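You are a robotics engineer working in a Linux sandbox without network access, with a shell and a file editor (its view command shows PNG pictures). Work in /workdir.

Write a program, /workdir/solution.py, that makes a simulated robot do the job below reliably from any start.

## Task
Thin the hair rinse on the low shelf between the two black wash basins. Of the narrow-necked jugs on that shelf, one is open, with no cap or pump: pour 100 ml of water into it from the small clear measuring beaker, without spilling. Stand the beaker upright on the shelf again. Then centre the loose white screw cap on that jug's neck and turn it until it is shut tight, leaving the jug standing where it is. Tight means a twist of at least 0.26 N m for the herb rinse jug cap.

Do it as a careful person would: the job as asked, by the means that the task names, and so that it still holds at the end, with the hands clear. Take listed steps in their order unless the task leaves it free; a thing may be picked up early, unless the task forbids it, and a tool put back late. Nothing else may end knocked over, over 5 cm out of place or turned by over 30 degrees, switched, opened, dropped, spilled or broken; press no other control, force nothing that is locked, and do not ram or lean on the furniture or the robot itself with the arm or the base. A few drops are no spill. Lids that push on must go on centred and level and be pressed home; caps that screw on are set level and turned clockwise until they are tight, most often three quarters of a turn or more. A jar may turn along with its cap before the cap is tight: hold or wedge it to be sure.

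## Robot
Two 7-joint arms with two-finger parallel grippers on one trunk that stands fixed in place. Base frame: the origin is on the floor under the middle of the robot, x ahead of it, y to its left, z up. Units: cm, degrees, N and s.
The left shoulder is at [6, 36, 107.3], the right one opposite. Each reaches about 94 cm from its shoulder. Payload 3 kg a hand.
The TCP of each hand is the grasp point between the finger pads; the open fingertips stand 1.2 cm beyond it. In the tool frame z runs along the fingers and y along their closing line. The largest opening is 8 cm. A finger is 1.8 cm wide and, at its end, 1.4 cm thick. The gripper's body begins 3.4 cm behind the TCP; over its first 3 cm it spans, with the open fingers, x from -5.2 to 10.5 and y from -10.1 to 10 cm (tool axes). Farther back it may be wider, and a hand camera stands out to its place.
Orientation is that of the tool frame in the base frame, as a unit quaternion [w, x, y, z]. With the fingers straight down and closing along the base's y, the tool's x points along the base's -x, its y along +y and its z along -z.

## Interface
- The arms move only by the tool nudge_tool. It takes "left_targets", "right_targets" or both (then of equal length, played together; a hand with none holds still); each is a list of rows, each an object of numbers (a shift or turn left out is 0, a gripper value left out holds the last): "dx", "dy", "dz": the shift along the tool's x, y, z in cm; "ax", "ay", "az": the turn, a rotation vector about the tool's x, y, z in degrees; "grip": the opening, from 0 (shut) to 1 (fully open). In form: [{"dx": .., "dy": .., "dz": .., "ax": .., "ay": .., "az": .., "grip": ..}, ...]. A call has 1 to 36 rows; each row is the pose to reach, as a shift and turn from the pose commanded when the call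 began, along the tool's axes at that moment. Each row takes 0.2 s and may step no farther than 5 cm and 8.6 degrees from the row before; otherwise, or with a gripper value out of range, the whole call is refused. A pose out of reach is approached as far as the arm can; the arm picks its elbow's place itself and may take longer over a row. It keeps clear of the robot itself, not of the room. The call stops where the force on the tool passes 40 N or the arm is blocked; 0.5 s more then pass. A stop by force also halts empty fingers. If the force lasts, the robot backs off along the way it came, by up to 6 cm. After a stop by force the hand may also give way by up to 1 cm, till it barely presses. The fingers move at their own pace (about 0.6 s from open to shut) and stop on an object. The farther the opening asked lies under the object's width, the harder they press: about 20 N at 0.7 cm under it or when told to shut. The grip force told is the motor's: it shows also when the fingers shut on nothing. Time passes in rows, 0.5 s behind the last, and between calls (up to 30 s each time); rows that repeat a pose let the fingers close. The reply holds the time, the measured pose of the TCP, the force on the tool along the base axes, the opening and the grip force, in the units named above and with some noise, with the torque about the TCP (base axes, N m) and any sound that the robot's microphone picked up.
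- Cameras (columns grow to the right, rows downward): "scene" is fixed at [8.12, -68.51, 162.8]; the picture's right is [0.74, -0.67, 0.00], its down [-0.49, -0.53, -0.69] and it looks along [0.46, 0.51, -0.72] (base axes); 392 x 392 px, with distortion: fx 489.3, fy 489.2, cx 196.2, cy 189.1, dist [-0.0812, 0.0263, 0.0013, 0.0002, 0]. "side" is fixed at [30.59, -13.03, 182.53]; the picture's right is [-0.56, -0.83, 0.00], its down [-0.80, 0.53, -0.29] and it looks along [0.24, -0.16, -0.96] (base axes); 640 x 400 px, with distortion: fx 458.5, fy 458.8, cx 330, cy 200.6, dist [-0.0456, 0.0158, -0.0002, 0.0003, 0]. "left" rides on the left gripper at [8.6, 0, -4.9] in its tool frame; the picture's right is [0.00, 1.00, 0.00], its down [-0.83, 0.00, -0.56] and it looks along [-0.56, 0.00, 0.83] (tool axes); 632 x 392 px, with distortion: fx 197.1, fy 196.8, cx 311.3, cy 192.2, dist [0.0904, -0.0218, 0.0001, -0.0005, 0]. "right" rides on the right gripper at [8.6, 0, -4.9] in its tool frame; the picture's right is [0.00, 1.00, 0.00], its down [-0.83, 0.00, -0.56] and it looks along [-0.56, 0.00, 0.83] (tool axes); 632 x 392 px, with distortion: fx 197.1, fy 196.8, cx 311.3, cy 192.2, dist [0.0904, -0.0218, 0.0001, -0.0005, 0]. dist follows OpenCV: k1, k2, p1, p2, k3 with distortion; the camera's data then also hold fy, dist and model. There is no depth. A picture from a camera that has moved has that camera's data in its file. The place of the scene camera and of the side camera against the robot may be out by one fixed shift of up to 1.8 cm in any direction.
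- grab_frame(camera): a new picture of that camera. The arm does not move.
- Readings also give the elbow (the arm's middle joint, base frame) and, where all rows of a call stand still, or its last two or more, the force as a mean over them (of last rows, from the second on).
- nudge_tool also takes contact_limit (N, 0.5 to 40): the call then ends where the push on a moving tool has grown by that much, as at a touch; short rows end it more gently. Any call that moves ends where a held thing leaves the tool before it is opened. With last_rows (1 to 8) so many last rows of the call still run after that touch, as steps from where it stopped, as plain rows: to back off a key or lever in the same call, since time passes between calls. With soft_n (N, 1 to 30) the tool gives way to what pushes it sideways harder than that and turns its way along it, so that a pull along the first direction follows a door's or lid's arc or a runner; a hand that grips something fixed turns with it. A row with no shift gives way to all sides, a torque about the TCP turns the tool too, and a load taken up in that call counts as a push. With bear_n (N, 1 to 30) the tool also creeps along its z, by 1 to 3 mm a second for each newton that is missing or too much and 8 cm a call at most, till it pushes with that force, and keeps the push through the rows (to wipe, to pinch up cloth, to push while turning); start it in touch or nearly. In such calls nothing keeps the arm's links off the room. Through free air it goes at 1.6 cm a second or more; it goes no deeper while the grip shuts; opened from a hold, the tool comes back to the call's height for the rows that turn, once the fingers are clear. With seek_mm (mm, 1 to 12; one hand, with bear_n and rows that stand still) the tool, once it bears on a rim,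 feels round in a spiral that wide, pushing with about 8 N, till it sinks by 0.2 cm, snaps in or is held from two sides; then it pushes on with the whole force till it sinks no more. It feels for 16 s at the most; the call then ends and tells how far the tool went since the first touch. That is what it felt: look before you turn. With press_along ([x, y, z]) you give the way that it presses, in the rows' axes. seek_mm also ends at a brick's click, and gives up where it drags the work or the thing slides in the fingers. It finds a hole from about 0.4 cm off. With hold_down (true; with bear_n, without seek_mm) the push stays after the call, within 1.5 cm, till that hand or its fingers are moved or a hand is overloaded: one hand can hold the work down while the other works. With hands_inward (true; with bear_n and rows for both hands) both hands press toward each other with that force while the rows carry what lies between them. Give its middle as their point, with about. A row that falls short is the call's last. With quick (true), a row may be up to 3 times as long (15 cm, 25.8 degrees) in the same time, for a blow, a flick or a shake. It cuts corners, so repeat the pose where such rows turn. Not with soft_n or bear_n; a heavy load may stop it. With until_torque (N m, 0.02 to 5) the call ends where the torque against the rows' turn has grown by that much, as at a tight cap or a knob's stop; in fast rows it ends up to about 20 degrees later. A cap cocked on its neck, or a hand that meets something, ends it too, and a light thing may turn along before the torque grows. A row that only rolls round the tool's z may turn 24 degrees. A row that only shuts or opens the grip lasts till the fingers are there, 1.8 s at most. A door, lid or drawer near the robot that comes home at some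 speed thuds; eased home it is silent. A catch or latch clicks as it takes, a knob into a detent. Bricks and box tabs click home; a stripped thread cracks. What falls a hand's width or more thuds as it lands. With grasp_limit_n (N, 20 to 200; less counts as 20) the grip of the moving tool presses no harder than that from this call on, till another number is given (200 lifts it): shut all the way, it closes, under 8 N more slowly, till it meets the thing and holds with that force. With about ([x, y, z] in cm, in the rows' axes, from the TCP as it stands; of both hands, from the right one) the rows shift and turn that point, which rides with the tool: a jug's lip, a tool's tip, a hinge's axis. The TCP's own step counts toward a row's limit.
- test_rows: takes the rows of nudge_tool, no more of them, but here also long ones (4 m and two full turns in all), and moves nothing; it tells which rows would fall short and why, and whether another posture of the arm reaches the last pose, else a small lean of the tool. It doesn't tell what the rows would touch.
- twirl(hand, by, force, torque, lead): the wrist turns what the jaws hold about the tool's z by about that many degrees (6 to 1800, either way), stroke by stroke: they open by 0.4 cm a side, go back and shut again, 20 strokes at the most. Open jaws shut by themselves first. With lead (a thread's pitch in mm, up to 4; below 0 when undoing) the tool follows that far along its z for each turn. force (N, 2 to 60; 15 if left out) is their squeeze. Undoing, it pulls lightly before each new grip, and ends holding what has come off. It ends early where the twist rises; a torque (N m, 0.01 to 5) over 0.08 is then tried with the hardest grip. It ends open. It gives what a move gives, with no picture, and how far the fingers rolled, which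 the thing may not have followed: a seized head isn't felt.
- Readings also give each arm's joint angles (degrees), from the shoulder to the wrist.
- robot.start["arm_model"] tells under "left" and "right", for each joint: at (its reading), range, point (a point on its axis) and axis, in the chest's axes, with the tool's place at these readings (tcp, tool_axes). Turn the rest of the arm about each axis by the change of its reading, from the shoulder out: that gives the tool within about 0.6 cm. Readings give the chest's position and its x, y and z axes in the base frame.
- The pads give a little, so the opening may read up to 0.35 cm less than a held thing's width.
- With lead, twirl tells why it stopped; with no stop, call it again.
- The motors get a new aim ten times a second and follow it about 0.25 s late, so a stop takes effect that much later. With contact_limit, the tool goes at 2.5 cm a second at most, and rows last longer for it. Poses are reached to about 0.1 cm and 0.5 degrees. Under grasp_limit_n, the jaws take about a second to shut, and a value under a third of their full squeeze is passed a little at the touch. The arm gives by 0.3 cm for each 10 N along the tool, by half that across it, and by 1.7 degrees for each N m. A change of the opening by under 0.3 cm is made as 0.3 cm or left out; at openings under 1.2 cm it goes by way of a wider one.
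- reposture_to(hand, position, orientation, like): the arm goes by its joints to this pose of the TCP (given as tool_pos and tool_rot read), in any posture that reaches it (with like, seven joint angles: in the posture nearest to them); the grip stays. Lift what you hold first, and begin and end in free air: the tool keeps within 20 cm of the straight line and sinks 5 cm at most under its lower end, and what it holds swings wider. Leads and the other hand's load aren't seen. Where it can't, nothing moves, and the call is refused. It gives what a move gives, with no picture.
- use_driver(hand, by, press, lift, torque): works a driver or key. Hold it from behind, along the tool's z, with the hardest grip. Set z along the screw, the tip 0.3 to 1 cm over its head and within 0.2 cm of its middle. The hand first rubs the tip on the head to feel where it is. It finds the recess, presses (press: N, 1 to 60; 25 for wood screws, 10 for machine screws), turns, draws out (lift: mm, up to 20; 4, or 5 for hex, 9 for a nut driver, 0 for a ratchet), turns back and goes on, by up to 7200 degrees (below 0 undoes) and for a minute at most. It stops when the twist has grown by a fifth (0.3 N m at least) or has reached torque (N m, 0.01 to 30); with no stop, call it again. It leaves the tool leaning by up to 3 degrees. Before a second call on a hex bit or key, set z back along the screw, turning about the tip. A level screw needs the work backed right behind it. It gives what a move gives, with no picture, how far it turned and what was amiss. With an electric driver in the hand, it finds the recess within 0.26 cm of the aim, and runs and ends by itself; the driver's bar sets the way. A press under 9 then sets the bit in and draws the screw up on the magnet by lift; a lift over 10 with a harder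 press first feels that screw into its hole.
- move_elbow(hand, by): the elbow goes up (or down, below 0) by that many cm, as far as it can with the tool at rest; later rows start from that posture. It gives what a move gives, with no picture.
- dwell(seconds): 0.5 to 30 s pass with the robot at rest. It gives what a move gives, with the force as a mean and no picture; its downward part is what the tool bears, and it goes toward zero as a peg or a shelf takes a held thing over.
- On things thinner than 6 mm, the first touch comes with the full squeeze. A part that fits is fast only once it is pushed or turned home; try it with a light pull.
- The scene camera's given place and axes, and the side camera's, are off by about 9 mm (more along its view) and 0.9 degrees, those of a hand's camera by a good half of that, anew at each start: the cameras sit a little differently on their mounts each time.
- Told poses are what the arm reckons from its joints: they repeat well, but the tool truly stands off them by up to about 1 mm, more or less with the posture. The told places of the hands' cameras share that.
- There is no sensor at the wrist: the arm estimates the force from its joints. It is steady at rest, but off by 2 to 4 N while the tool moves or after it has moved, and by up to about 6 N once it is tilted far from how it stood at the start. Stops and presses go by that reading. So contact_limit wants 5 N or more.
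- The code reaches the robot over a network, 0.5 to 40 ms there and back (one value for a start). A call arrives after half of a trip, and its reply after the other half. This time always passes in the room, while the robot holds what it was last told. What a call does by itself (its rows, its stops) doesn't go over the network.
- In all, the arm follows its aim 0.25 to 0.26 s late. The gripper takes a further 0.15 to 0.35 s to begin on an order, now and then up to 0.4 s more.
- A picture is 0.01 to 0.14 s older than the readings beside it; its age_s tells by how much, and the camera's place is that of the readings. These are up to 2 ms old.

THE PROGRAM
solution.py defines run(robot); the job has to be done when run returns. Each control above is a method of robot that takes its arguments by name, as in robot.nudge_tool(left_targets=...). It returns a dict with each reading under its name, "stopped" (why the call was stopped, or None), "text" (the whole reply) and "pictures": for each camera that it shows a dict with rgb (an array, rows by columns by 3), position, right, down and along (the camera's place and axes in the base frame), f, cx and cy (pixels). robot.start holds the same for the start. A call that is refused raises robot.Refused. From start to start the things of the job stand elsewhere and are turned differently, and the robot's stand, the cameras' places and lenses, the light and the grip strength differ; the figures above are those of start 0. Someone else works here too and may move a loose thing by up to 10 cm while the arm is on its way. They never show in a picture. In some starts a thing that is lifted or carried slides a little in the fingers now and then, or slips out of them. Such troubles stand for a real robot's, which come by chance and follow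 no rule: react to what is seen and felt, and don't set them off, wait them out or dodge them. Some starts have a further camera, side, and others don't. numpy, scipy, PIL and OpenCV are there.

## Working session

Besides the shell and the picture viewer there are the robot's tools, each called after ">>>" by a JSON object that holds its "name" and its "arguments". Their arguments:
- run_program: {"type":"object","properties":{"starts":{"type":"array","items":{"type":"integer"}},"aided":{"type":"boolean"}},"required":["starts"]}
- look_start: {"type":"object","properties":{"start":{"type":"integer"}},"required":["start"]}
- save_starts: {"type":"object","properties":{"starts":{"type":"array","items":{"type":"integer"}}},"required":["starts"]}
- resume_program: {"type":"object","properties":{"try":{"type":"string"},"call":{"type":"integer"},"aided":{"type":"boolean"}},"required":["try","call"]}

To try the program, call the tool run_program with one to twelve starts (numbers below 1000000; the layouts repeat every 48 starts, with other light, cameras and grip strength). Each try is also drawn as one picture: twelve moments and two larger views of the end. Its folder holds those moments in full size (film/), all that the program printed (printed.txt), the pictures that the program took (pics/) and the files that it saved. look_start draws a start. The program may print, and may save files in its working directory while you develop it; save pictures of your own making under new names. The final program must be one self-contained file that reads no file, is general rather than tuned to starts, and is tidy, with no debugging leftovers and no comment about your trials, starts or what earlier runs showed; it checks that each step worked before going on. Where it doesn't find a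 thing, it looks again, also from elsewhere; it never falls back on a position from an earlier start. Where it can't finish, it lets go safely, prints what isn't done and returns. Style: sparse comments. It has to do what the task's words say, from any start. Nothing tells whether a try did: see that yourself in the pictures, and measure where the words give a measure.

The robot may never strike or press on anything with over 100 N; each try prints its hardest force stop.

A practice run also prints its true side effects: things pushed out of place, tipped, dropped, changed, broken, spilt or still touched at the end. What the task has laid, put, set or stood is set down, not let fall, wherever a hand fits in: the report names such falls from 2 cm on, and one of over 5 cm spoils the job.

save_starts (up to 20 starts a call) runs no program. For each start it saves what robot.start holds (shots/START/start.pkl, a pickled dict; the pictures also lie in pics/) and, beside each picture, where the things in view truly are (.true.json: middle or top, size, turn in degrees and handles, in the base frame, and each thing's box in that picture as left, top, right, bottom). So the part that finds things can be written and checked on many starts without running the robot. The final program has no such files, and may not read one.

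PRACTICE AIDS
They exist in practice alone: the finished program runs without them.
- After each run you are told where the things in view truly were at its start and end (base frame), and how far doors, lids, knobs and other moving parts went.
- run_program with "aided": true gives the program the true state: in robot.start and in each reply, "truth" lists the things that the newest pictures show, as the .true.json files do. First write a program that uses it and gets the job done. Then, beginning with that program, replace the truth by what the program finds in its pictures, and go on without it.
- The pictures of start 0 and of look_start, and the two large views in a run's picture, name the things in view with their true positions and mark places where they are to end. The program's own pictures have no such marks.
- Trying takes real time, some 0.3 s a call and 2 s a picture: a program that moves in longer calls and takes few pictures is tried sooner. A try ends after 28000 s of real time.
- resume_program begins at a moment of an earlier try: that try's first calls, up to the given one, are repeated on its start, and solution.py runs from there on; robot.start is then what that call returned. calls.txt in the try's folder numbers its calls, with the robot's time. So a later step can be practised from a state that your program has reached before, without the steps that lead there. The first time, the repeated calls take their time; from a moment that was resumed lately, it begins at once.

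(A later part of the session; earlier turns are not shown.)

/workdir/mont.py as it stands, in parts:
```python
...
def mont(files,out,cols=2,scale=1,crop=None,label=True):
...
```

>>> {"name": "run_program", "arguments": {"starts": [94,95,96,97,98,99,100,101,102,103,104,105]}}

```text
start 94: the program ran to its end; ended at 228 s after 154 calls; force stops 0; side effects: none; picture: runs/044_start94/film.png
truly, at the start (base frame, cm): measuring beaker middle [64.7, -12.7, 70.5], turned -94.0 degrees; herb rinse jug middle [77.4, -30.8, 78.9], turned -94.0 degrees; shampoo shelf top [73.0, -27.0, 65.5], turned -90.0 degrees; shampoo pump middle [80.2, -6.2, 100.0], slid to -0.0 (shut 0.0, open 1.8); left bowl tap knob middle [77.5, 12.2, 93.0], turned to 0.0 degrees (shut 0.0, open 90.0); detangler jug cap middle [77.5, -18.8, 91.7], turned -98.0 degrees; yellow scrub sponge middle [85.5, -27.8, 124.8]; blue shampoo jug cap middle [77.5, -42.4, 91.7], turned -94.0 degrees
truly, at the end (base frame, cm): measuring beaker middle [63.1, -12.7, 70.5], turned -104.0 degrees; herb rinse jug middle [77.6, -30.4, 78.9], turned -98.0 degrees; shampoo shelf top [73.0, -27.0, 65.5], turned -90.0 degrees; herb rinse jug cap middle [77.7, -30.4, 91.7], turned 50.0 degrees; detangler jug cap middle [77.5, -18.8, 91.7], turned -98.0 degrees; blue shampoo jug cap middle [77.5, -42.4, 91.7], turned -94.0 degrees; shampoo pump middle [80.2, -6.2, 100.0], slid to -0.0 (shut 0.0, open 1.8); detangler jug middle [77.4, -18.9, 78.9], turned -98.0 degrees; blue shampoo jug middle [77.4, -42.5, 78.9], turned -94.0 degrees; frosted mixing jar middle [63.8, -46.5, 76.5], turned -90.0 degrees; yellow scrub sponge middle [85.5, -27.8, 124.8]; shampoo pump jug middle [81.8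, -4.9, 81.1], turned -52.0 degrees; drain hair strainer middle [62.3, -3.7, 67.2], turned -90.0 degrees
truly, parts that move: shampoo pump slides from 0 (shut) to 18 (open) mm: -0 at the start, -0 to -0 on the way, -0 at the end; left bowl tap knob turns from 0 (shut) to 90 (open) degrees: 0 at the start, 0 to 0 on the way, 0 at the end
Poured 101 ml.
The cap is tight.

start 95: the program ran to its end; ended at 228 s after 154 calls; force stops 1, the hardest at 40 N; side effects: none; picture: runs/044_start95/film.png
truly, at the start (base frame, cm): measuring beaker middle [58.1, -18.7, 70.5], turned -162.0 degrees; herb rinse jug middle [71.0, -30.8, 78.9], turned -94.0 degrees; shampoo shelf top [68.0, -27.0, 65.5], turned -90.0 degrees; shampoo pump middle [73.8, -6.2, 100.0], slid to -0.0 (shut 0.0, open 1.8); yellow scrub sponge middle [80.5, -27.8, 124.8]; left bowl tap knob middle [72.5, 12.2, 93.0], turned to 0.0 degrees (shut 0.0, open 90.0); detangler jug cap middle [71.1, -18.8, 91.7], turned -98.0 degrees
truly, at the end (base frame, cm): measuring beaker middle [56.6, -12.6, 70.5], turned -145.0 degrees; herb rinse jug middle [71.3, -30.9, 78.9], turned -103.0 degrees; shampoo shelf top [68.0, -27.0, 65.5], turned -90.0 degrees; herb rinse jug cap middle [71.4, -30.8, 91.7], turned 60.0 degrees; blue shampoo jug cap middle [71.1, -42.4, 91.7], turned -94.0 degrees; detangler jug cap middle [71.1, -18.8, 91.7], turned -98.0 degrees; shampoo pump middle [73.8, -6.2, 100.0], slid to -0.0 (shut 0.0, open 1.8); detangler jug middle [71.0, -18.9, 78.9], turned -98.0 degrees; blue shampoo jug middle [71.0, -42.5, 78.9], turned -94.0 degrees; frosted mixing jar middle [57.4, -46.5, 76.5], turned -90.0 degrees; yellow scrub sponge middle [80.5, -27.8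, 124.8]; shampoo pump jug middle [75.4, -4.9, 81.1], turned -52.0 degrees; drain hair strainer middle [55.9, -3.7, 67.2], turned -90.0 degrees
truly, parts that move: shampoo pump slides from 0 (shut) to 18 (open) mm: -0 at the start, -0 to -0 on the way, -0 at the end; left bowl tap knob turns from 0 (shut) to 90 (open) degrees: 0 at the start, 0 to 0 on the way, 0 at the end
Poured 107 ml.
The cap is tight.

start 96: the program ran to its end; ended at 233 s after 157 calls; force stops 0; side effects: none; picture: runs/044_start96/film.png
truly, at the start (base frame, cm): measuring beaker middle [51.5, -20.0, 70.5], turned -178.0 degrees; herb rinse jug middle [66.6, -30.8, 78.9], turned -94.0 degrees; shampoo shelf top [63.0, -27.0, 65.5], turned -90.0 degrees; shampoo pump middle [69.4, -6.2, 100.0], slid to -0.0 (shut 0.0, open 1.8); left bowl tap knob middle [67.5, 12.2, 93.0], turned to 0.0 degrees (shut 0.0, open 90.0); detangler jug cap middle [66.7, -18.8, 91.7], turned -98.0 degrees; yellow scrub sponge middle [75.5, -27.8, 124.8]; blue shampoo jug cap middle [66.7, -42.4, 91.7], turned -94.0 degrees
truly, at the end (base frame, cm): measuring beaker middle [52.3, -12.7, 70.5], turned -158.0 degrees; herb rinse jug middle [67.4, -30.5, 78.9], turned -119.0 degrees; shampoo shelf top [63.0, -27.0, 65.5], turned -90.0 degrees; herb rinse jug cap middle [67.5, -30.4, 91.7], turned 30.0 degrees; blue shampoo jug cap middle [66.7, -42.4, 91.7], turned -94.0 degrees; detangler jug cap middle [66.7, -18.8, 91.7], turned -98.0 degrees; shampoo pump middle [69.4, -6.2, 100.0], slid to -0.0 (shut 0.0, open 1.8); detangler jug middle [66.6, -18.9, 78.9], turned -98.0 degrees; blue shampoo jug middle [66.6, -42.5, 78.9], turned -94.0 degrees; frosted mixing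 jar middle [53.0, -46.5, 76.5], turned -90.0 degrees; yellow scrub sponge middle [75.5, -27.8, 124.8]; shampoo pump jug middle [71.0, -5.0, 81.1], turned -52.0 degrees; left bowl tap knob middle [67.5, 12.2, 93.0], turned to 0.0 degrees (shut 0.0, open 90.0); drain hair strainer middle [51.5, -3.7, 67.2], turned -90.0 degrees
truly, parts that move: shampoo pump slides from 0 (shut) to 18 (open) mm: -0 at the start, -0 to -0 on the way, -0 at the end; left bowl tap knob turns from 0 (shut) to 90 (open) degrees: 0 at the start, 0 to 0 on the way, 0 at the end
Poured 99 ml.
The cap is tight.

start 97: the program ran to its end; ended at 229 s after 165 calls; force stops 0; side effects: none; picture: runs/044_start97/film.png
truly, at the start (base frame, cm): measuring beaker middle [37.9, -13.7, 70.5], turned 170.0 degrees; herb rinse jug middle [52.4, -30.8, 78.9], turned -94.0 degrees; shampoo shelf top [48.0, -27.0, 65.5], turned -90.0 degrees; shampoo pump middle [55.2, -6.2, 100.0], slid to -0.0 (shut 0.0, open 1.8); blue shampoo jug cap middle [52.5, -42.4, 91.7], turned -94.0 degrees; yellow scrub sponge middle [60.5, -27.8, 124.8]; left bowl tap knob middle [52.5, 12.2, 93.0], turned to 0.0 degrees (shut 0.0, open 90.0); detangler jug cap middle [52.5, -18.8, 91.7], turned -98.0 degrees; right spray hose middle [43.1, -73.5, 80.7]; blue shampoo jug middle [52.4, -42.5, 78.9], turned -94.0 degrees; frosted mixing jar middle [38.8, -46.5, 76.5], turned -90.0 degrees; yellow bowl sponge middle [57.8, -84.5, 90.0]
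truly, at the end (base frame, cm): measuring beaker middle [37.8, -12.6, 70.5], turned -180.0 degrees; herb rinse jug middle [52.8, -30.7, 78.9], turned -101.0 degrees; shampoo shelf top [48.0, -27.0, 65.5], turned -90.0 degrees; herb rinse jug cap middle [52.9, -30.7, 91.7], turned 65.0 degrees; blue shampoo jug cap middle [52.5, -42.4, 91.7], turned -94.0 degrees; detangler jug cap middle [52.5, -18.8, 91.7], turned -98.0 degrees; shampoo pump middle [55.2, -6.2, 100.0], slid to -0.0 (shut 0.0, open 1.8); detangler jug middle [52.4, -18.9, 78.9], turned -98.0 degrees; blue shampoo jug middle [52.4, -42.5, 78.9], turned -94.0 degrees; frosted mixing jar middle [38.8, -46.5, 76.5], turned -90.0 degrees; left bowl tap knob middle [52.5, 12.2, 93.0], turned to 0.0 degrees (shut 0.0, open 90.0); shampoo pump jug middle [56.8, -4.9, 81.1], turned -52.0 degrees; left spray hose middle [43.1, 37.0, 80.7]; drain hair strainer middle [37.3, -3.7, 67.2], turned -90.0 degrees
truly, parts that move: shampoo pump slides from 0 (shut) to 18 (open) mm: -0 at the start, -0 to -0 on the way, -0 at the end; left bowl tap knob turns from 0 (shut) to 90 (open) degrees: 0 at the start, 0 to 0 on the way, 0 at the end
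Poured 97 ml.
The cap is tight.

start 98: the program ran to its end; ended at 219 s after 148 calls; force stops 0; side effects: none; picture: runs/044_start98/film.png
truly, at the start (base frame, cm): measuring beaker middle [56.5, -26.9, 70.5], turned -5.0 degrees; herb rinse jug middle [70.9, -35.8, 78.9], turned -94.0 degrees; shampoo shelf top [68.0, -32.0, 65.5], turned -90.0 degrees; shampoo pump middle [73.7, -11.2, 100.0], slid to -0.0 (shut 0.0, open 1.8); left bowl tap knob middle [72.5, 7.2, 93.0], turned to 0.0 degrees (shut 0.0, open 90.0); yellow scrub sponge middle [80.5, -32.8, 124.8]; blue shampoo jug cap middle [71.0, -47.4, 91.7], turned -94.0 degrees; detangler jug cap middle [71.0, -23.8, 91.7], turned -98.0 degrees
truly, at the end (base frame, cm): measuring beaker middle [56.5, -17.7, 70.5], turned 14.0 degrees; herb rinse jug middle [71.5, -35.7, 78.9], turned -107.0 degrees; shampoo shelf top [68.0, -32.0, 65.5], turned -90.0 degrees; herb rinse jug cap middle [71.6, -35.6, 91.7], turned 42.0 degrees; detangler jug cap middle [71.0, -23.8, 91.7], turned -98.0 degrees; blue shampoo jug cap middle [71.0, -47.4, 91.7], turned -94.0 degrees; shampoo pump middle [73.7, -11.2, 100.0], slid to -0.0 (shut 0.0, open 1.8); detangler jug middle [70.9, -23.9, 78.9], turned -98.0 degrees; blue shampoo jug middle [70.9, -47.5, 78.9], turned -94.0 degrees; frosted mixing jar middle [57.3, -51.5, 76.5], turned -90.0 degrees; yellow scrub sponge middle [80.5, -32.8, 124.8]; shampoo pump jug middle [75.3, -10.0, 81.1], turned -52.0 degrees; drain hair strainer middle [55.8, -8.7, 67.2], turned -90.0 degrees
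truly, parts that move: shampoo pump slides from 0 (shut) to 18 (open) mm: -0 at the start, -0 to -0 on the way, -0 at the end; left bowl tap knob turns from 0 (shut) to 90 (open) degrees: 0 at the start, 0 to 0 on the way, 0 at the end
Poured 98 ml.
The cap is tight.

start 99: the program ran to its end; ended at 308 s after 218 calls; force stops 0; side effects: spilled 5 ml or g; something was spilt; picture: runs/044_start99/film.png
truly, at the start (base frame, cm): measuring beaker middle [53.9, -19.0, 70.5], turned -81.0 degrees; herb rinse jug middle [66.1, -30.8, 78.9], turned -94.0 degrees; shampoo shelf top [63.0, -27.0, 65.5], turned -90.0 degrees; shampoo pump middle [68.9, -6.2, 100.0], slid to -0.0 (shut 0.0, open 1.8); left bowl tap knob middle [67.5, 12.2, 93.0], turned to 0.0 degrees (shut 0.0, open 90.0); detangler jug cap middle [66.2, -18.8, 91.7], turned -98.0 degrees; yellow scrub sponge middle [75.5, -27.8, 124.8]; blue shampoo jug cap middle [66.2, -42.4, 91.7], turned -94.0 degrees; shampoo pump jug middle [70.5, -4.9, 81.1], turned -52.0 degrees
truly, at the end (base frame, cm): measuring beaker middle [51.9, -12.6, 70.5], turned -76.0 degrees; herb rinse jug middle [66.7, -30.8, 78.9], turned -104.0 degrees; shampoo shelf top [63.0, -27.0, 65.5], turned -90.0 degrees; herb rinse jug cap middle [66.8, -30.7, 91.7], turned 45.0 degrees; detangler jug cap middle [66.2, -18.8, 91.7], turned -98.0 degrees; blue shampoo jug cap middle [66.2, -42.4, 91.7], turned -94.0 degrees; shampoo pump middle [68.9, -6.2, 100.0], slid to -0.0 (shut 0.0, open 1.8); detangler jug middle [66.1, -18.9, 78.9], turned -98.0 degrees; blue shampoo jug middle [66.1, -42.5, 78.9], turned -94.0 degrees; frosted mixing jar middle [52.5, -46.5, 76.5], turned -90.0 degrees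; yellow scrub sponge middle [75.5, -27.8, 124.8]; shampoo pump jug middle [70.5, -4.9, 81.1], turned -52.0 degrees; left bowl tap knob middle [67.5, 12.2, 93.0], turned to 0.0 degrees (shut 0.0, open 90.0); drain hair strainer middle [51.0, -3.7, 67.2], turned -90.0 degrees
truly, parts that move: shampoo pump slides from 0 (shut) to 18 (open) mm: -0 at the start, -0 to -0 on the way, -0 at the end; left bowl tap knob turns from 0 (shut) to 90 (open) degrees: 0 at the start, 0 to 0 on the way, 0 at the end
Poured 99 ml.
The cap is tight.

start 100: the program ran to its end; ended at 226 s after 155 calls; force stops 0; side effects: none; picture: runs/044_start100/film.png
truly, at the start (base frame, cm): measuring beaker middle [55.7, -13.7, 70.5], turned 2.0 degrees; herb rinse jug middle [72.4, -31.5, 78.9], turned -94.0 degrees; shampoo shelf top [68.0, -27.0, 65.5], turned -90.0 degrees; shampoo pump middle [75.2, -6.9, 100.0], slid to -0.0 (shut 0.0, open 1.8); yellow scrub sponge middle [80.5, -27.8, 124.8]; blue shampoo jug cap middle [72.5, -43.1, 91.7], turned -94.0 degrees; left bowl tap knob middle [72.5, 12.2, 93.0], turned to 0.0 degrees (shut 0.0, open 90.0); detangler jug cap middle [72.5, -19.5, 91.7], turned -98.0 degrees
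truly, at the end (base frame, cm): measuring beaker middle [57.8, -13.4, 70.5], turned 12.0 degrees; herb rinse jug middle [72.8, -31.3, 78.9], turned -106.0 degrees; shampoo shelf top [68.0, -27.0, 65.5], turned -90.0 degrees; herb rinse jug cap middle [72.9, -31.3, 91.7], turned 43.0 degrees; detangler jug cap middle [72.5, -19.5, 91.7], turned -98.0 degrees; blue shampoo jug cap middle [72.5, -43.1, 91.7], turned -94.0 degrees; shampoo pump middle [75.2, -6.9, 100.0], slid to -0.0 (shut 0.0, open 1.8); detangler jug middle [72.4, -19.6, 78.9], turned -98.0 degrees; blue shampoo jug middle [72.4, -43.2, 78.9], turned -94.0 degrees; frosted mixing jar middle [58.8, -47.2, 76.5], turned -90.0 degrees; yellow scrub sponge middle [80.5, -27.8, 124.8]; shampoo pump jug middle [76.8, -5.6, 81.1], turned -52.0 degrees; drain hair strainer middle [57.3, -4.4, 67.2], turned -90.0 degrees
truly, parts that move: shampoo pump slides from 0 (shut) to 18 (open) mm: -0 at the start, -0 to -0 on the way, -0 at the end; left bowl tap knob turns from 0 (shut) to 90 (open) degrees: 0 at the start, 0 to 0 on the way, 0 at the end
Poured 101 ml.
The cap is tight.

start 101: the program ran to its end; ended at 231 s after 154 calls; force stops 0; side effects: none; picture: runs/044_start101/film.png
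truly, at the start (base frame, cm): measuring beaker middle [56.8, -24.5, 70.5], turned 126.0 degrees; herb rinse jug middle [71.2, -35.8, 78.9], turned -94.0 degrees; shampoo shelf top [68.0, -32.0, 65.5], turned -90.0 degrees; shampoo pump middle [74.0, -11.2, 100.0], slid to -0.0 (shut 0.0, open 1.8); left bowl tap knob middle [72.5, 7.2, 93.0], turned to 0.0 degrees (shut 0.0, open 90.0); yellow scrub sponge middle [80.5, -32.8, 124.8]; detangler jug cap middle [71.3, -23.8, 91.7], turned -98.0 degrees
truly, at the end (base frame, cm): measuring beaker middle [56.7, -17.7, 70.5], turned 138.0 degrees; herb rinse jug middle [71.8, -35.7, 78.9], turned -105.0 degrees; shampoo shelf top [68.0, -32.0, 65.5], turned -90.0 degrees; herb rinse jug cap middle [71.9, -35.7, 91.7], turned 38.0 degrees; blue shampoo jug cap middle [71.3, -47.4, 91.7], turned -94.0 degrees; detangler jug cap middle [71.3, -23.8, 91.7], turned -98.0 degrees; shampoo pump middle [74.0, -11.2, 100.0], slid to -0.0 (shut 0.0, open 1.8); detangler jug middle [71.2, -23.9, 78.9], turned -98.0 degrees; blue shampoo jug middle [71.2, -47.5, 78.9], turned -94.0 degrees; frosted mixing jar middle [57.6, -51.5, 76.5], turned -90.0 degrees; yellow scrub sponge middle [80.5, -32.8, 124.8]; shampoo pump jug middle [75.6, -10.0, 81.1], turned -52.0 degrees; drain hair strainer middle [56.1, -8.7, 67.2], turned -90.0 degrees
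truly, parts that move: shampoo pump slides from 0 (shut) to 18 (open) mm: -0 at the start, -0 to -0 on the way, -0 at the end; left bowl tap knob turns from 0 (shut) to 90 (open) degrees: 0 at the start, 0 to 0 on the way, 0 at the end
Poured 104 ml.
The cap is tight.

start 102: the program ran to its end; ended at 225 s after 152 calls; force stops 0; side effects: none; picture: runs/044_start102/film.png
truly, at the start (base frame, cm): measuring beaker middle [62.5, -20.3, 70.5], turned 153.0 degrees; herb rinse jug middle [77.4, -30.8, 78.9], turned -94.0 degrees; shampoo shelf top [73.0, -27.0, 65.5], turned -90.0 degrees; shampoo pump middle [80.2, -6.2, 100.0], slid to -0.0 (shut 0.0, open 1.8); yellow scrub sponge middle [85.5, -27.8, 124.8]; left bowl tap knob middle [77.5, 12.2, 93.0], turned to 0.0 degrees (shut 0.0, open 90.0); detangler jug cap middle [77.5, -18.8, 91.7], turned -98.0 degrees; blue shampoo jug cap middle [77.5, -42.4, 91.7], turned -94.0 degrees
truly, at the end (base frame, cm): measuring beaker middle [63.4, -12.7, 70.5], turned 180.0 degrees; herb rinse jug middle [77.2, -30.7, 78.9], turned -102.0 degrees; shampoo shelf top [73.0, -27.0, 65.5], turned -90.0 degrees; herb rinse jug cap middle [77.3, -30.7, 91.7], turned 47.0 degrees; blue shampoo jug cap middle [77.5, -42.4, 91.7], turned -94.0 degrees; detangler jug cap middle [77.5, -18.8, 91.7], turned -98.0 degrees; shampoo pump middle [80.2, -6.2, 100.0], slid to -0.0 (shut 0.0, open 1.8); detangler jug middle [77.4, -18.9, 78.9], turned -98.0 degrees; blue shampoo jug middle [77.4, -42.5, 78.9], turned -94.0 degrees; frosted mixing jar middle [63.8, -46.5, 76.5], turned -90.0 degrees; yellow scrub sponge middle [85.5, -27.8, 124.8]; shampoo pump jug middle [81.8, -5.0, 81.1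], turned -52.0 degrees; drain hair strainer middle [62.3, -3.7, 67.2], turned -90.0 degrees
truly, parts that move: shampoo pump slides from 0 (shut) to 18 (open) mm: -0 at the start, -0 to -0 on the way, -0 at the end; left bowl tap knob turns from 0 (shut) to 90 (open) degrees: 0 at the start, 0 to 0 on the way, 0 at the end
Poured 99 ml.
The cap is tight.

start 103: the program ran to its end; ended at 224 s after 156 calls; force stops 0; side effects: none; picture: runs/044_start103/film.png
truly, at the start (base frame, cm): measuring beaker middle [52.8, -18.6, 70.5], turned -164.0 degrees; herb rinse jug middle [66.3, -30.8, 78.9], turned -94.0 degrees; shampoo shelf top [63.0, -27.0, 65.5], turned -90.0 degrees; shampoo pump middle [69.1, -6.2, 100.0], slid to -0.0 (shut 0.0, open 1.8); yellow scrub sponge middle [75.5, -27.8, 124.8]; left bowl tap knob middle [67.5, 12.2, 93.0], turned to 0.0 degrees (shut 0.0, open 90.0); blue shampoo jug cap middle [66.4, -42.4, 91.7], turned -94.0 degrees; detangler jug cap middle [66.4, -18.8, 91.7], turned -98.0 degrees
truly, at the end (base frame, cm): measuring beaker middle [51.9, -12.6, 70.5], turned -154.0 degrees; herb rinse jug middle [66.7, -30.6, 78.9], turned -107.0 degrees; shampoo shelf top [63.0, -27.0, 65.5], turned -90.0 degrees; herb rinse jug cap middle [66.8, -30.6, 91.7], turned 42.0 degrees; blue shampoo jug cap middle [66.4, -42.4, 91.7], turned -94.0 degrees; detangler jug cap middle [66.4, -18.8, 91.7], turned -98.0 degrees; shampoo pump middle [69.1, -6.2, 100.0], slid to -0.0 (shut 0.0, open 1.8); detangler jug middle [66.3, -18.9, 78.9], turned -98.0 degrees; blue shampoo jug middle [66.3, -42.5, 78.9], turned -94.0 degrees; frosted mixing jar middle [52.7, -46.5, 76.5], turned -90.0 degrees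; yellow scrub sponge middle [75.5, -27.8, 124.8]; shampoo pump jug middle [70.7, -5.0, 81.1], turned -52.0 degrees; left bowl tap knob middle [67.5, 12.2, 93.0], turned to 0.0 degrees (shut 0.0, open 90.0); drain hair strainer middle [51.2, -3.7, 67.2], turned -90.0 degrees
truly, parts that move: shampoo pump slides from 0 (shut) to 18 (open) mm: -0 at the start, -0 to -0 on the way, -0 at the end; left bowl tap knob turns from 0 (shut) to 90 (open) degrees: 0 at the start, 0 to 0 on the way, 0 at the end
Poured 99 ml.
The cap is tight.

start 104: the program ran to its end; ended at 224 s after 153 calls; force stops 0; side effects: none; picture: runs/044_start104/film.png
truly, at the start (base frame, cm): measuring beaker middle [47.7, -19.2, 70.5], turned -67.0 degrees; herb rinse jug middle [62.4, -30.8, 78.9], turned -94.0 degrees; shampoo shelf top [58.0, -27.0, 65.5], turned -90.0 degrees; shampoo pump middle [65.2, -6.2, 100.0], slid to -0.0 (shut 0.0, open 1.8); yellow scrub sponge middle [70.5, -27.8, 124.8]; blue shampoo jug cap middle [62.5, -42.4, 91.7], turned -94.0 degrees; left bowl tap knob middle [62.5, 12.2, 93.0], turned to 0.0 degrees (shut 0.0, open 90.0); detangler jug cap middle [62.5, -18.8, 91.7], turned -98.0 degrees
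truly, at the end (base frame, cm): measuring beaker middle [48.1, -12.7, 70.5], turned -57.0 degrees; herb rinse jug middle [62.6, -30.5, 78.9], turned -99.0 degrees; shampoo shelf top [58.0, -27.0, 65.5], turned -90.0 degrees; herb rinse jug cap middle [62.7, -30.5, 91.7], turned 50.0 degrees; detangler jug cap middle [62.5, -18.8, 91.7], turned -98.0 degrees; blue shampoo jug cap middle [62.5, -42.4, 91.7], turned -94.0 degrees; shampoo pump middle [65.2, -6.2, 100.0], slid to -0.0 (shut 0.0, open 1.8); detangler jug middle [62.4, -18.9, 78.9], turned -98.0 degrees; blue shampoo jug middle [62.4, -42.5, 78.9], turned -94.0 degrees; frosted mixing jar middle [48.8, -46.5, 76.5], turned -90.0 degrees; yellow scrub sponge middle [70.5, -27.8, 124.8]; shampoo pump jug middle [66.8, -5.0, 81.1], turned -52.0 degrees; left bowl tap knob middle [62.5, 12.2, 93.0], turned to 0.0 degrees (shut 0.0, open 90.0); drain hair strainer middle [47.3, -3.7, 67.2], turned -90.0 degrees; left spray hose middle [53.1, 37.0, 80.7]
truly, parts that move: shampoo pump slides from 0 (shut) to 18 (open) mm: -0 at the start, -0 to -0 on the way, -0 at the end; left bowl tap knob turns from 0 (shut) to 90 (open) degrees: 0 at the start, 0 to 0 on the way, 0 at the end
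Poured 103 ml.
The cap is tight.

start 105: the program ran to its end; ended at 226 s after 150 calls; force stops 0; side effects: none; picture: runs/044_start105/film.png
truly, at the start (base frame, cm): measuring beaker middle [53.2, -15.2, 70.5], turned -154.0 degrees; herb rinse jug middle [66.1, -30.8, 78.9], turned -94.0 degrees; shampoo shelf top [63.0, -27.0, 65.5], turned -90.0 degrees; shampoo pump middle [68.9, -6.2, 100.0], slid to -0.0 (shut 0.0, open 1.8); blue shampoo jug cap middle [66.2, -42.4, 91.7], turned -94.0 degrees; detangler jug cap middle [66.2, -18.8, 91.7], turned -98.0 degrees; left bowl tap knob middle [67.5, 12.2, 93.0], turned to 0.0 degrees (shut 0.0, open 90.0)
truly, at the end (base frame, cm): measuring beaker middle [51.7, -12.8, 70.5], turned -154.0 degrees; herb rinse jug middle [66.0, -30.7, 78.9], turned -104.0 degrees; shampoo shelf top [63.0, -27.0, 65.5], turned -90.0 degrees; herb rinse jug cap middle [66.1, -30.7, 91.7], turned 45.0 degrees; blue shampoo jug cap middle [66.2, -42.4, 91.7], turned -94.0 degrees; detangler jug cap middle [66.2, -18.8, 91.7], turned -98.0 degrees; shampoo pump middle [68.9, -6.2, 100.0], slid to -0.0 (shut 0.0, open 1.8); detangler jug middle [66.1, -18.9, 78.9], turned -98.0 degrees; blue shampoo jug middle [66.1, -42.5, 78.9], turned -94.0 degrees; frosted mixing jar middle [52.5, -46.5, 76.5], turned -90.0 degrees; yellow scrub sponge middle [75.5, -27.8, 124.8]; shampoo pump jug middle [70.5, -4.9, 81.1], turned -52.0 degrees; left bowl tap knob middle [67.5, 12.2, 93.0], turned to 0.0 degrees (shut 0.0, open 90.0); drain hair strainer middle [51.0, -3.7, 67.2], turned -90.0 degrees
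truly, parts that move: shampoo pump slides from 0 (shut) to 18 (open) mm: -0 at the start, -0 to -0 on the way, -0 at the end; left bowl tap knob turns from 0 (shut) to 90 (open) degrees: 0 at the start, 0 to 0 on the way, 0 at the end
Poured 101 ml.
The cap is tight.
```

```bash
cd /workdir; ls runs/044_start99 runs/044_start99/pics | head -120; cut -c1-170 runs/044_start99/calls.txt | sed -n 30,150p
```

```text
runs/044_start99:
calls.txt
film
film.png
pics
printed.txt
solution.py

runs/044_start99/pics:
000_left.json
000_left.png
000_right.json
000_right.png
000_scene.json
000_scene.png
000_side.json
000_side.png
005_right.json
005_right.png
008_right.json
008_right.png
012_right.json
012_right.png
015_right.json
015_right.png
019_right.json
019_right.png
022_right.json
022_right.png
026_right.json
026_right.png
029_right.json
029_right.png
033_right.json
033_right.png
041_right.json
041_right.png
045_right.json
045_right.png
049_right.json
049_right.png
052_right.json
052_right.png
056_right.json
056_right.png
060_right.json
060_right.png
063_right.json
063_right.png
068_right.json
068_right.png
072_right.json
072_right.png
075_right.json
075_right.png
079_right.json
079_right.png
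082_right.json
082_right.png
086_right.json
086_right.png
089_right.json
089_right.png
093_right.json
093_right.png
096_right.json
096_right.png
102_right.json
102_right.png
107_right.json
107_right.png
114_right.json
114_right.png
117_right.json
117_right.png
121_right.json
121_right.png
125_right.json
125_right.png
129_right.json
129_right.png
132_right.json
132_right.png
135_right.json
135_right.png
140_right.json
140_right.png
143_right.json
143_right.png
148_right.json
148_right.png
151_right.json
151_right.png
154_right.json
154_right.png
158_right.json
158_right.png
161_right.json
161_right.png
164_right.json
164_right.png
168_right.json
168_right.png
171_right.json
171_right.png
174_right.json
174_right.png
180_right.json
180_right.png
184_right.json
184_right.png
191_right.json
191_right.png
194_right.json
194_right.png
201_right.json
201_right.png
205_right.json
205_right.png
215_right.json
30 46.3 s reposture_to
31 47.0 s nudge_tool
32 47.8 s nudge_tool
33 48.8 s dwell
34 48.8 s grab_frame
35 49.1 s test_rows
36 51.3 s nudge_tool
37 52.3 s dwell
38 52.4 s grab_frame
39 55.3 s nudge_tool
40 56.3 s dwell
41 56.3 s grab_frame
42 58.6 s nudge_tool
43 59.7 s dwell
44 59.7 s grab_frame
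45 61.5 s nudge_tool
46 62.5 s dwell
47 62.5 s grab_frame
48 68.0 s nudge_tool
49 69.0 s dwell
50 69.0 s grab_frame
51 71.3 s nudge_tool
52 72.4 s dwell
53 72.4 s grab_frame
54 73.5 s nudge_tool
55 75.8 s nudge_tool
56 76.9 s dwell
57 76.9 s grab_frame
58 79.3 s nudge_tool
59 80.4 s dwell
60 80.4 s grab_frame
61 82.8 s nudge_tool
62 83.8 s dwell
63 83.9 s grab_frame
64 86.3 s nudge_tool
65 87.3 s dwell
66 87.4 s grab_frame
67 89.8 s nudge_tool
68 90.8 s dwell
69 90.9 s grab_frame
70 93.3 s nudge_tool
71 94.3 s dwell
72 94.4 s grab_frame
73 96.8 s nudge_tool
74 97.8 s dwell
75 97.9 s grab_frame
76 100.3 s nudge_tool
77 101.3 s dwell
78 101.4 s grab_frame
79 102.4 s nudge_tool
80 103.4 s dwell
81 103.5 s grab_frame
82 105.1 s dwell
83 108.6 s nudge_tool
84 111.3 s nudge_tool
85 112.4 s dwell
86 112.4 s grab_frame
87 114.2 s test_rows
88 117.9 s nudge_tool
89 119.0 s dwell
90 119.0 s grab_frame
91 120.2 s nudge_tool
92 123.1 s nudge_tool
93 124.6 s nudge_tool
94 125.8 s nudge_tool
95 126.8 s dwell
96 126.8 s grab_frame
97 129.4 s nudge_tool
98 130.4 s dwell
99 130.5 s grab_frame
100 133.2 s nudge_tool
101 134.3 s dwell
102 134.3 s grab_frame
103 134.6 s test_rows
104 137.1 s nudge_tool
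105 138.1 s dwell
106 138.1 s grab_frame
107 140.8 s nudge_tool
108 141.8 s dwell
109 141.8 s grab_frame
110 144.1 s nudge_tool
111 145.2 s dwell
112 145.2 s grab_frame
113 146.9 s nudge_tool
114 147.9 s dwell
115 147.9 s grab_frame
116 153.4 s nudge_tool
117 154.5 s nudge_tool
118 155.5 s dwell
119 155.6 s grab_frame
120 157.9 s nudge_tool
121 158.9 s dwell
122 159.0 s grab_frame
123 160.1 s nudge_tool
124 162.4 s nudge_tool
125 163.4 s dwell
126 163.5 s grab_frame
127 165.9 s nudge_tool
128 166.9 s dwell
129 167.0 s grab_frame
130 169.4 s nudge_tool
131 170.4 s dwell
132 170.4 s grab_frame
133 172.7 s nudge_tool
134 173.7 s dwell
135 173.8 s grab_frame
136 176.2 s nudge_tool
137 177.2 s dwell
138 177.3 s grab_frame
139 179.9 s nudge_tool
140 180.9 s dwell
141 180.9 s grab_frame
142 183.2 s nudge_tool
143 184.2 s dwell
144 184.2 s grab_frame
145 186.5 s nudge_tool
146 187.5 s dwell
147 187.5 s grab_frame
148 188.3 s nudge_tool
149 189.4 s dwell
150 189.4 s grab_frame
```

View /workdir/runs/044_start99/film.png

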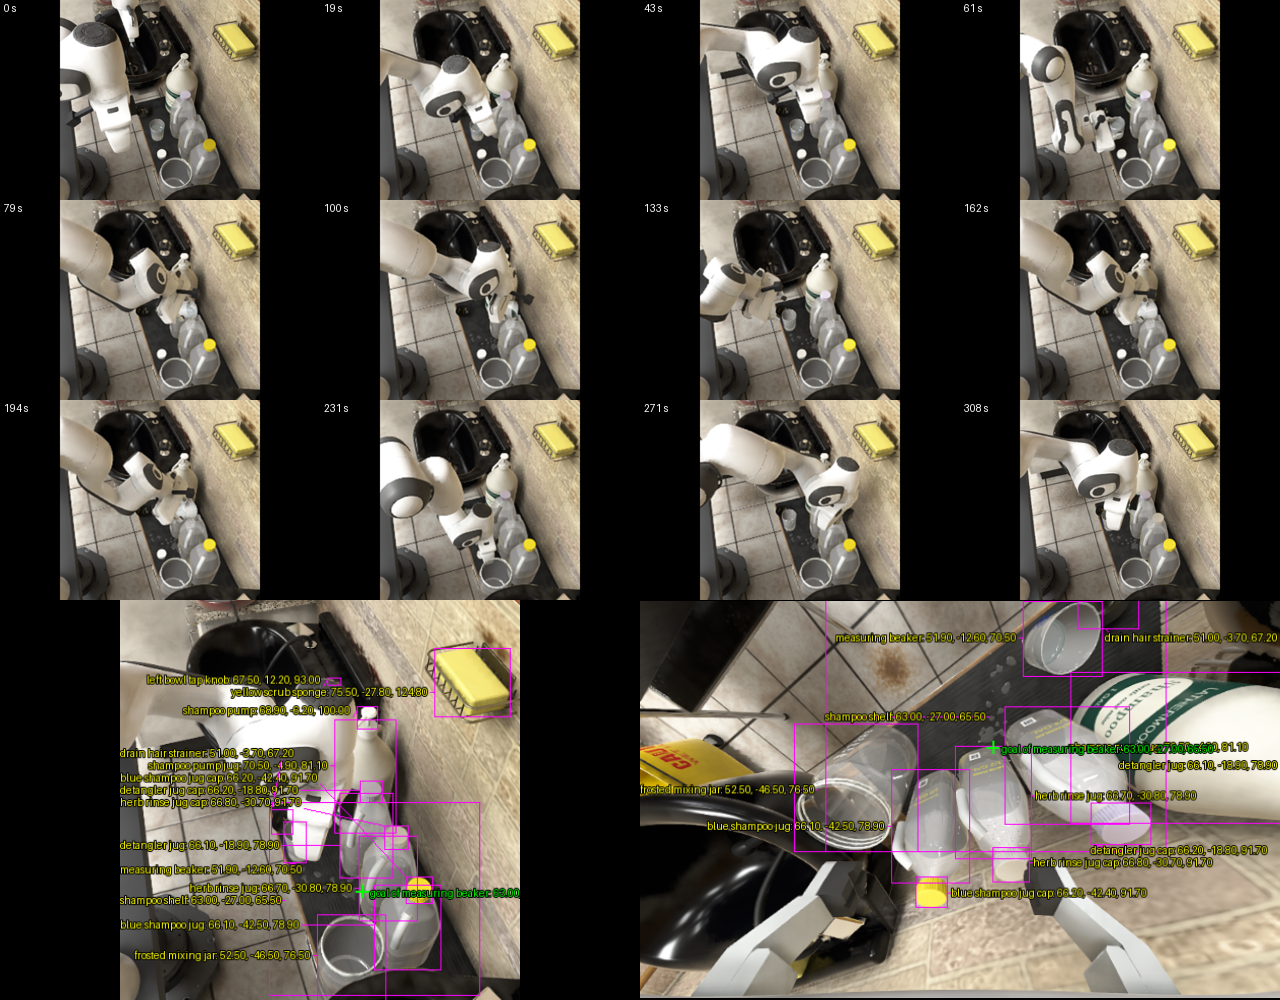

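```bash
cd /workdir && cat src/z_dev.py lg.sh summ.py vv.py mkex.py ed.py; grep -n "# DEV" src/*.py
```

```text
import pickle, sys as _sys
_log = []
def _fmt(a):
    if isinstance(a, np.ndarray) and a.ndim: return '[' + ','.join(f'{x:.2f}' for x in a.ravel()) + ']'
    if isinstance(a, (float, np.floating, np.ndarray)): return f'{float(a):.2f}'
    return str(a)
def note(*a):
    with open('log.txt', 'a') as f: f.write(' '.join(map(_fmt, a)) + '\n')
_n = [0]
def _dev_look(self):
    self.arm.rest()
    r = self.robot.grab_frame(camera='right')
    pic = dict(r['pictures']['right'])
    tag = _sys._getframe(1).f_code.co_name
    if tag in ('check_held', 'search'): tag = _sys._getframe(2).f_code.co_name
    pickle.dump(dict(pic, reading={k: v for k, v in self.arm.state.items() if k != 'pictures'}, truth=r.get('truth'), mount=self.mount,
                     job={k: v for k, v in vars(self).items() if k not in ('robot', 'arm', 'held')}, held=self.held and (vars(self.held), self.held.pose)), open(f'v{_n[0]:02d}_{tag}.pkl', 'wb'))
    T = {t['name']: t for t in r.get('truth') or []}
    txt = ' '.join(f"{s}{T[n]['centre']}/{T[n]['yaw']:.0f}/{T[n].get('tilt')}" for s, n in (('B', 'measuring beaker'), ('J', 'herb rinse jug'), ('C', 'herb rinse jug cap')) if n in T)
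    note(f"  [{_n[0]} {tag} t={self.arm.state['time_s']} w={self.arm.state['right_width']} g={self.arm.state['right_grasp_force']} q={[round(a) for a in self.arm.state['right_joint angles']]}]".replace(', ', ','), txt.replace(', ', ','))
    _n[0] += 1
    return View(pic, self.mount)
Job.look = _dev_look
_follow = Arm.follow
def _dev_follow(self, poses, **options):
    ok = _follow(self, poses, **options)
    extra = [l for l in self.state['text'].split('\n') if not l.startswith(('time_s', 'chest', 'left_', 'right_')) and 'joints allow' not in l]
    if extra or not self.near(poses[-1], .5, 2.5): note('  MOVE', _sys._getframe(2).f_code.co_name, _sys._getframe(3).f_code.co_name, np.round(apart(self.pose, poses[-1]), 2), [e[:200] for e in extra])
    return ok
Arm.follow = _dev_follow
_nudge = Arm.nudge
def _dev_nudge(self, rows, **options):
    try:
        _nudge(self, rows, **options)
    finally:
        s = self.state
        extra = [l for l in s['text'].split('\n') if not l.startswith(('time_s', 'chest', 'left_', 'right_')) and 'joints allow' not in l]
        with open('nudges.txt', 'a') as f:
            f.write(f"{s['time_s']} {_sys._getframe(1).f_code.co_name}<{_sys._getframe(2).f_code.co_name} n={len(rows)} grip={rows[-1].get('grip')} p={s['right_tool_pos']} w={s['right_width']} g={s['right_grasp_force']} F={s['right_ft_force']} M={s['right_moment']} {extra}\n")
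Arm.nudge = _dev_nudge
#!/bin/bash
# lg.sh run-dir [grep-out pattern]
grep -v -e "survey t" -e "^test" runs/$1*/log.txt | sed 's/ q=[^ ]*//' | cut -c1-${2:-170}
import sys,glob,re
import numpy as np
for d in sorted(glob.glob(f'runs/{sys.argv[1]}*'),key=lambda d:(d[:8],int(d.split('start')[1]))):
    try: L=open(d+'/log.txt').read().split('\n')
    except FileNotFoundError: continue
    out=[]; last={}; 
    looks=[l for l in L if l.startswith('  [')]
    for l in looks:
        w=float(re.search(r'w=([\d.]+)',l)[1]); tag=l.split()[0][1:]+l.split()[1]
        for k,x,y,z,yaw,tilt in re.findall(r'([BJC])\[([-\d.]+),([-\d.]+),([-\d.]+)\]/([-\d]+)/(\w+)',l):
            p=(float(x),float(y),float(z))
            if k in last and w>7.5 and last[k][1]>7.5 and max(abs(a-b) for a,b in zip(p,last[k][0]))>.9: out.append(f'MOVED {k}@{tag} {last[k][0]}->{p}/{tilt}')
            last[k]=(p,w)
    g=max([float(re.search(r'g=([\d.]+)',l)[1]) for l in looks])
    T=np.array([eval(l.split()[1])+[float(l.split()[2])] for l in L if l.startswith('track')] or [[0,0,0]])
    out.append('slide %.1f %.1f s%.2f'%(*[c[abs(c).argmax()] for c in T.T[:2]],T[:,-1].min()))
    H=np.array([eval(l.split()[2])+[float(l.split()[3])] for l in L if l.startswith('held cap')] or [[0,0,0,0,0]])
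    for l in L:
        if l.startswith('POURED'): t=l.split(); out.append(f'P{t[1][:-1]}/{t[3][:-3]}')
        if l.startswith('final'): out.append(l)
        if l.startswith(('touch','eased')): out.append(l[0]+l.split()[1].split(',')[-1][:-1]+'/'+l.split(',')[-1][:-4])
        if l.startswith('down by'): out.append('d'+l.split(',')[-1][:-1])
        if l.startswith('seat'): out.append('cap %.1f %.1f %.0f s%.2f '%(*[c[abs(c).argmax()] for c in H.T[[0,2,3]]],H[:,4].min())+l)
        if l.startswith('stroke') and l.split()[1]!='115': t=l.split(); out.append(f'st{t[1]} {t[4].split(",")[-1][:-4]} M{t[6]} {t[8][0]}')
        if l.startswith('  MOVE') and 'changed by as much' not in l and not l.endswith(('[]',"N']")): out.append(l[2:110])
        if l.startswith('plan') and not l.startswith('plan (0'): out.append(l)
    rel=[(int(m[2])-int(m[1])) for l in looks if ('seat_cap' in l or 'turn_cap' in l or 'withdraw' in l) for m in [re.search(r'J\[[^\]]*\]/([-\d]+)/\w+ C\[[^\]]*\]/([-\d]+)',l)] if m]
    seat=[i for i,l in enumerate([l for l in looks if ('seat_cap' in l or 'turn_cap' in l or 'withdraw' in l) and 'C[' in l and 'J[' in l]) if 'seat_cap' in l]
    if seat and len(rel)>seat[-1]+1: out.append(f'rel {(rel[seat[-1]]-rel[-1])%360}')
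    print(d[5:],f'g{g:.0f}',' | '.join(out))
import sys,glob,pickle,cv2
from mont import mont
d=glob.glob(f'runs/{sys.argv[1]}*')[0] if '/' not in sys.argv[1] else sys.argv[1]
crop=eval(sys.argv[2]); sc=float(sys.argv[3]); cols=int(sys.argv[4]); ims=[]
for n in sys.argv[5:]:
    f=glob.glob(f'{d}/v{int(n):02d}_*.pkl')[0]; im=pickle.load(open(f,'rb'))['rgb'][...,::-1]
    if crop: im=im[crop[1]:crop[3],crop[0]:crop[2]]
    im=cv2.resize(im,None,fx=sc,fy=sc,interpolation=cv2.INTER_CUBIC); cv2.putText(im,f.split('/')[-1][:-4],(3,12),0,.45,(0,255,255),1); ims.append(im)
mont(ims,'v/a.png',cols)
import pickle,sys,glob
run,n,body=sys.argv[1:4]
d=pickle.load(open(glob.glob(f'runs/{run}/v{int(n):02d}_*.pkl')[0],'rb'))
import numpy as np
J={k:(v.tolist() if hasattr(v,'tolist') else v) for k,v in d['job'].items() if k!='cap_path'}
open('ex_tmp.py','w').write(f'''
def restored(robot):
    job = Job(robot)
    job.__dict__.update({{k: np.array(v) if isinstance(v, list) and k != 'to_do' else v for k, v in {J!r}.items()}})
    return job
'''+open(body).read())
def sub(path, old, new):
    s=open(path).read(); assert s.count(old)==1,(path,old[:50],s.count(old)); open(path,'w').write(s.replace(old,new))
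def cut(path, start, end, new):
    s=open(path).read(); a=s.index(start); b=s.index(end,a) if end else len(s); open(path,'w').write(s[:a]+new+s[b:])
A,B,C,D,Z='src/a_base.py','src/b_vision.py','src/c_arm.py','src/d_job.py','src/z_dev.py'
src/b_vision.py:238:        note('track', slides[best], score[best])  # DEV
src/b_vision.py:266:        note('held cap', place, score)  # DEV
src/c_arm.py:51:        note('test', reply['text'][:200])  # DEV
src/c_arm.py:74:            note('NOT OPEN', asked, self.read('width'))  # DEV
src/d_job.py:86:            note('row', row, score)  # DEV
src/d_job.py:101:            note('mount', mount)  # DEV
src/d_job.py:113:            note('jar', self.jar - self.row)  # DEV
src/d_job.py:130:        note('neck', found, score)  # DEV
src/d_job.py:138:        note('neck check', found - np.r_[self.neck, self.neck_turn], score)  # DEV
src/d_job.py:148:        note('beaker', rim, votes, score)  # DEV
src/d_job.py:156:        note('cap', top, score)  # DEV
src/d_job.py:184:                note('plan', grasp, heading, merit)  # DEV
src/d_job.py:192:        note('rims', *[np.r_[rim - self.beaker, score] for _, rim, score in fits])  # DEV
src/d_job.py:195:        note('level', level, sureness, volume(level), *[volume(fit_level([v], [r])[0]) for v, r, _ in fits])  # DEV
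src/d_job.py:274:            note('place', merit, rim - self.row, heading)  # DEV
src/d_job.py:287:        note('down by', self.arm.pose[0] - self.holding(rim, heading)[0])  # DEV
src/d_job.py:288:        self.look()  # DEV
src/d_job.py:317:            note('POURED', water and full - water, 'of', full)  # DEV
src/d_job.py:345:        note('cap plan', room, plan)  # DEV
src/d_job.py:355:            note('touch', self.arm.pose[0] - point, self.arm.read('ft_force'))  # DEV
src/d_job.py:357:            note('eased', self.arm.pose[0] - point, self.arm.read('ft_force'))  # DEV
src/d_job.py:360:                self.look()  # DEV
src/d_job.py:395:            note('seat', top - self.neck)  # DEV
src/d_job.py:398:                self.look()  # DEV
src/d_job.py:417:        note('stroke', angle, press, self.arm.pose[0] - self.neck, turn_of(downward(yaw).T @ self.arm.pose[1]), before, self.arm.read('moment')[2], self.arm.read('ft_force'), self.arm.state['stopped'])  # DEV
src/d_job.py:419:        self.look()  # DEV
src/d_job.py:437:        note('final', top - self.neck, np.degrees(np.arccos(min(axes[2, 2], 1))))  # DEV
src/d_job.py:469:        self.look()  # DEV
```

```bash
cd /workdir && cat mont.py; cat > pv.py <<'E'
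import sys,glob,cv2
from mont import mont
d=glob.glob(f'runs/{sys.argv[1]}')[0]
crop=eval(sys.argv[2]); sc=float(sys.argv[3]); cols=int(sys.argv[4]); ims=[]
for n in sys.argv[5:]:
    im=cv2.imread(f'{d}/pics/{int(n):03d}_right.png')
    if crop: im=im[crop[1]:crop[3],crop[0]:crop[2]]
    im=cv2.resize(im,None,fx=sc,fy=sc,interpolation=cv2.INTER_CUBIC); cv2.putText(im,n,(3,12),0,.45,(0,255,255),1); ims.append(im)
mont(ims,'v/a.png',cols)
E
python pv.py 044_start99 "(170,40,460,330)" 1.3 4 49 52 56 60 63 68 72 75 79 82 86 89
```

```text
import sys,cv2,numpy as np
def mont(files,out,cols=2,scale=1,crop=None,label=True):
    ims=[]
    for f in files:
        im=cv2.imread(f) if isinstance(f,str) else f
        if crop: im=im[crop[1]:crop[3],crop[0]:crop[2]]
        im=cv2.resize(im,None,fx=scale,fy=scale,interpolation=cv2.INTER_CUBIC if scale>1 else cv2.INTER_AREA)
        if label and isinstance(f,str): cv2.putText(im,f[-34:],(3,12),0,0.4,(0,255,255),1)
        ims.append(im)
    h=max(i.shape[0] for i in ims);w=max(i.shape[1] for i in ims)
    rows=(len(ims)+cols-1)//cols
    M=np.zeros((rows*h,cols*w,3),np.uint8)
    for k,i in enumerate(ims): M[k//cols*h:k//cols*h+i.shape[0],k%cols*w:k%cols*w+i.shape[1]]=i
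    cv2.imwrite(out,M)
if __name__=='__main__':
    mont(sys.argv[4:],sys.argv[1],int(sys.argv[2]),float(sys.argv[3]))
```

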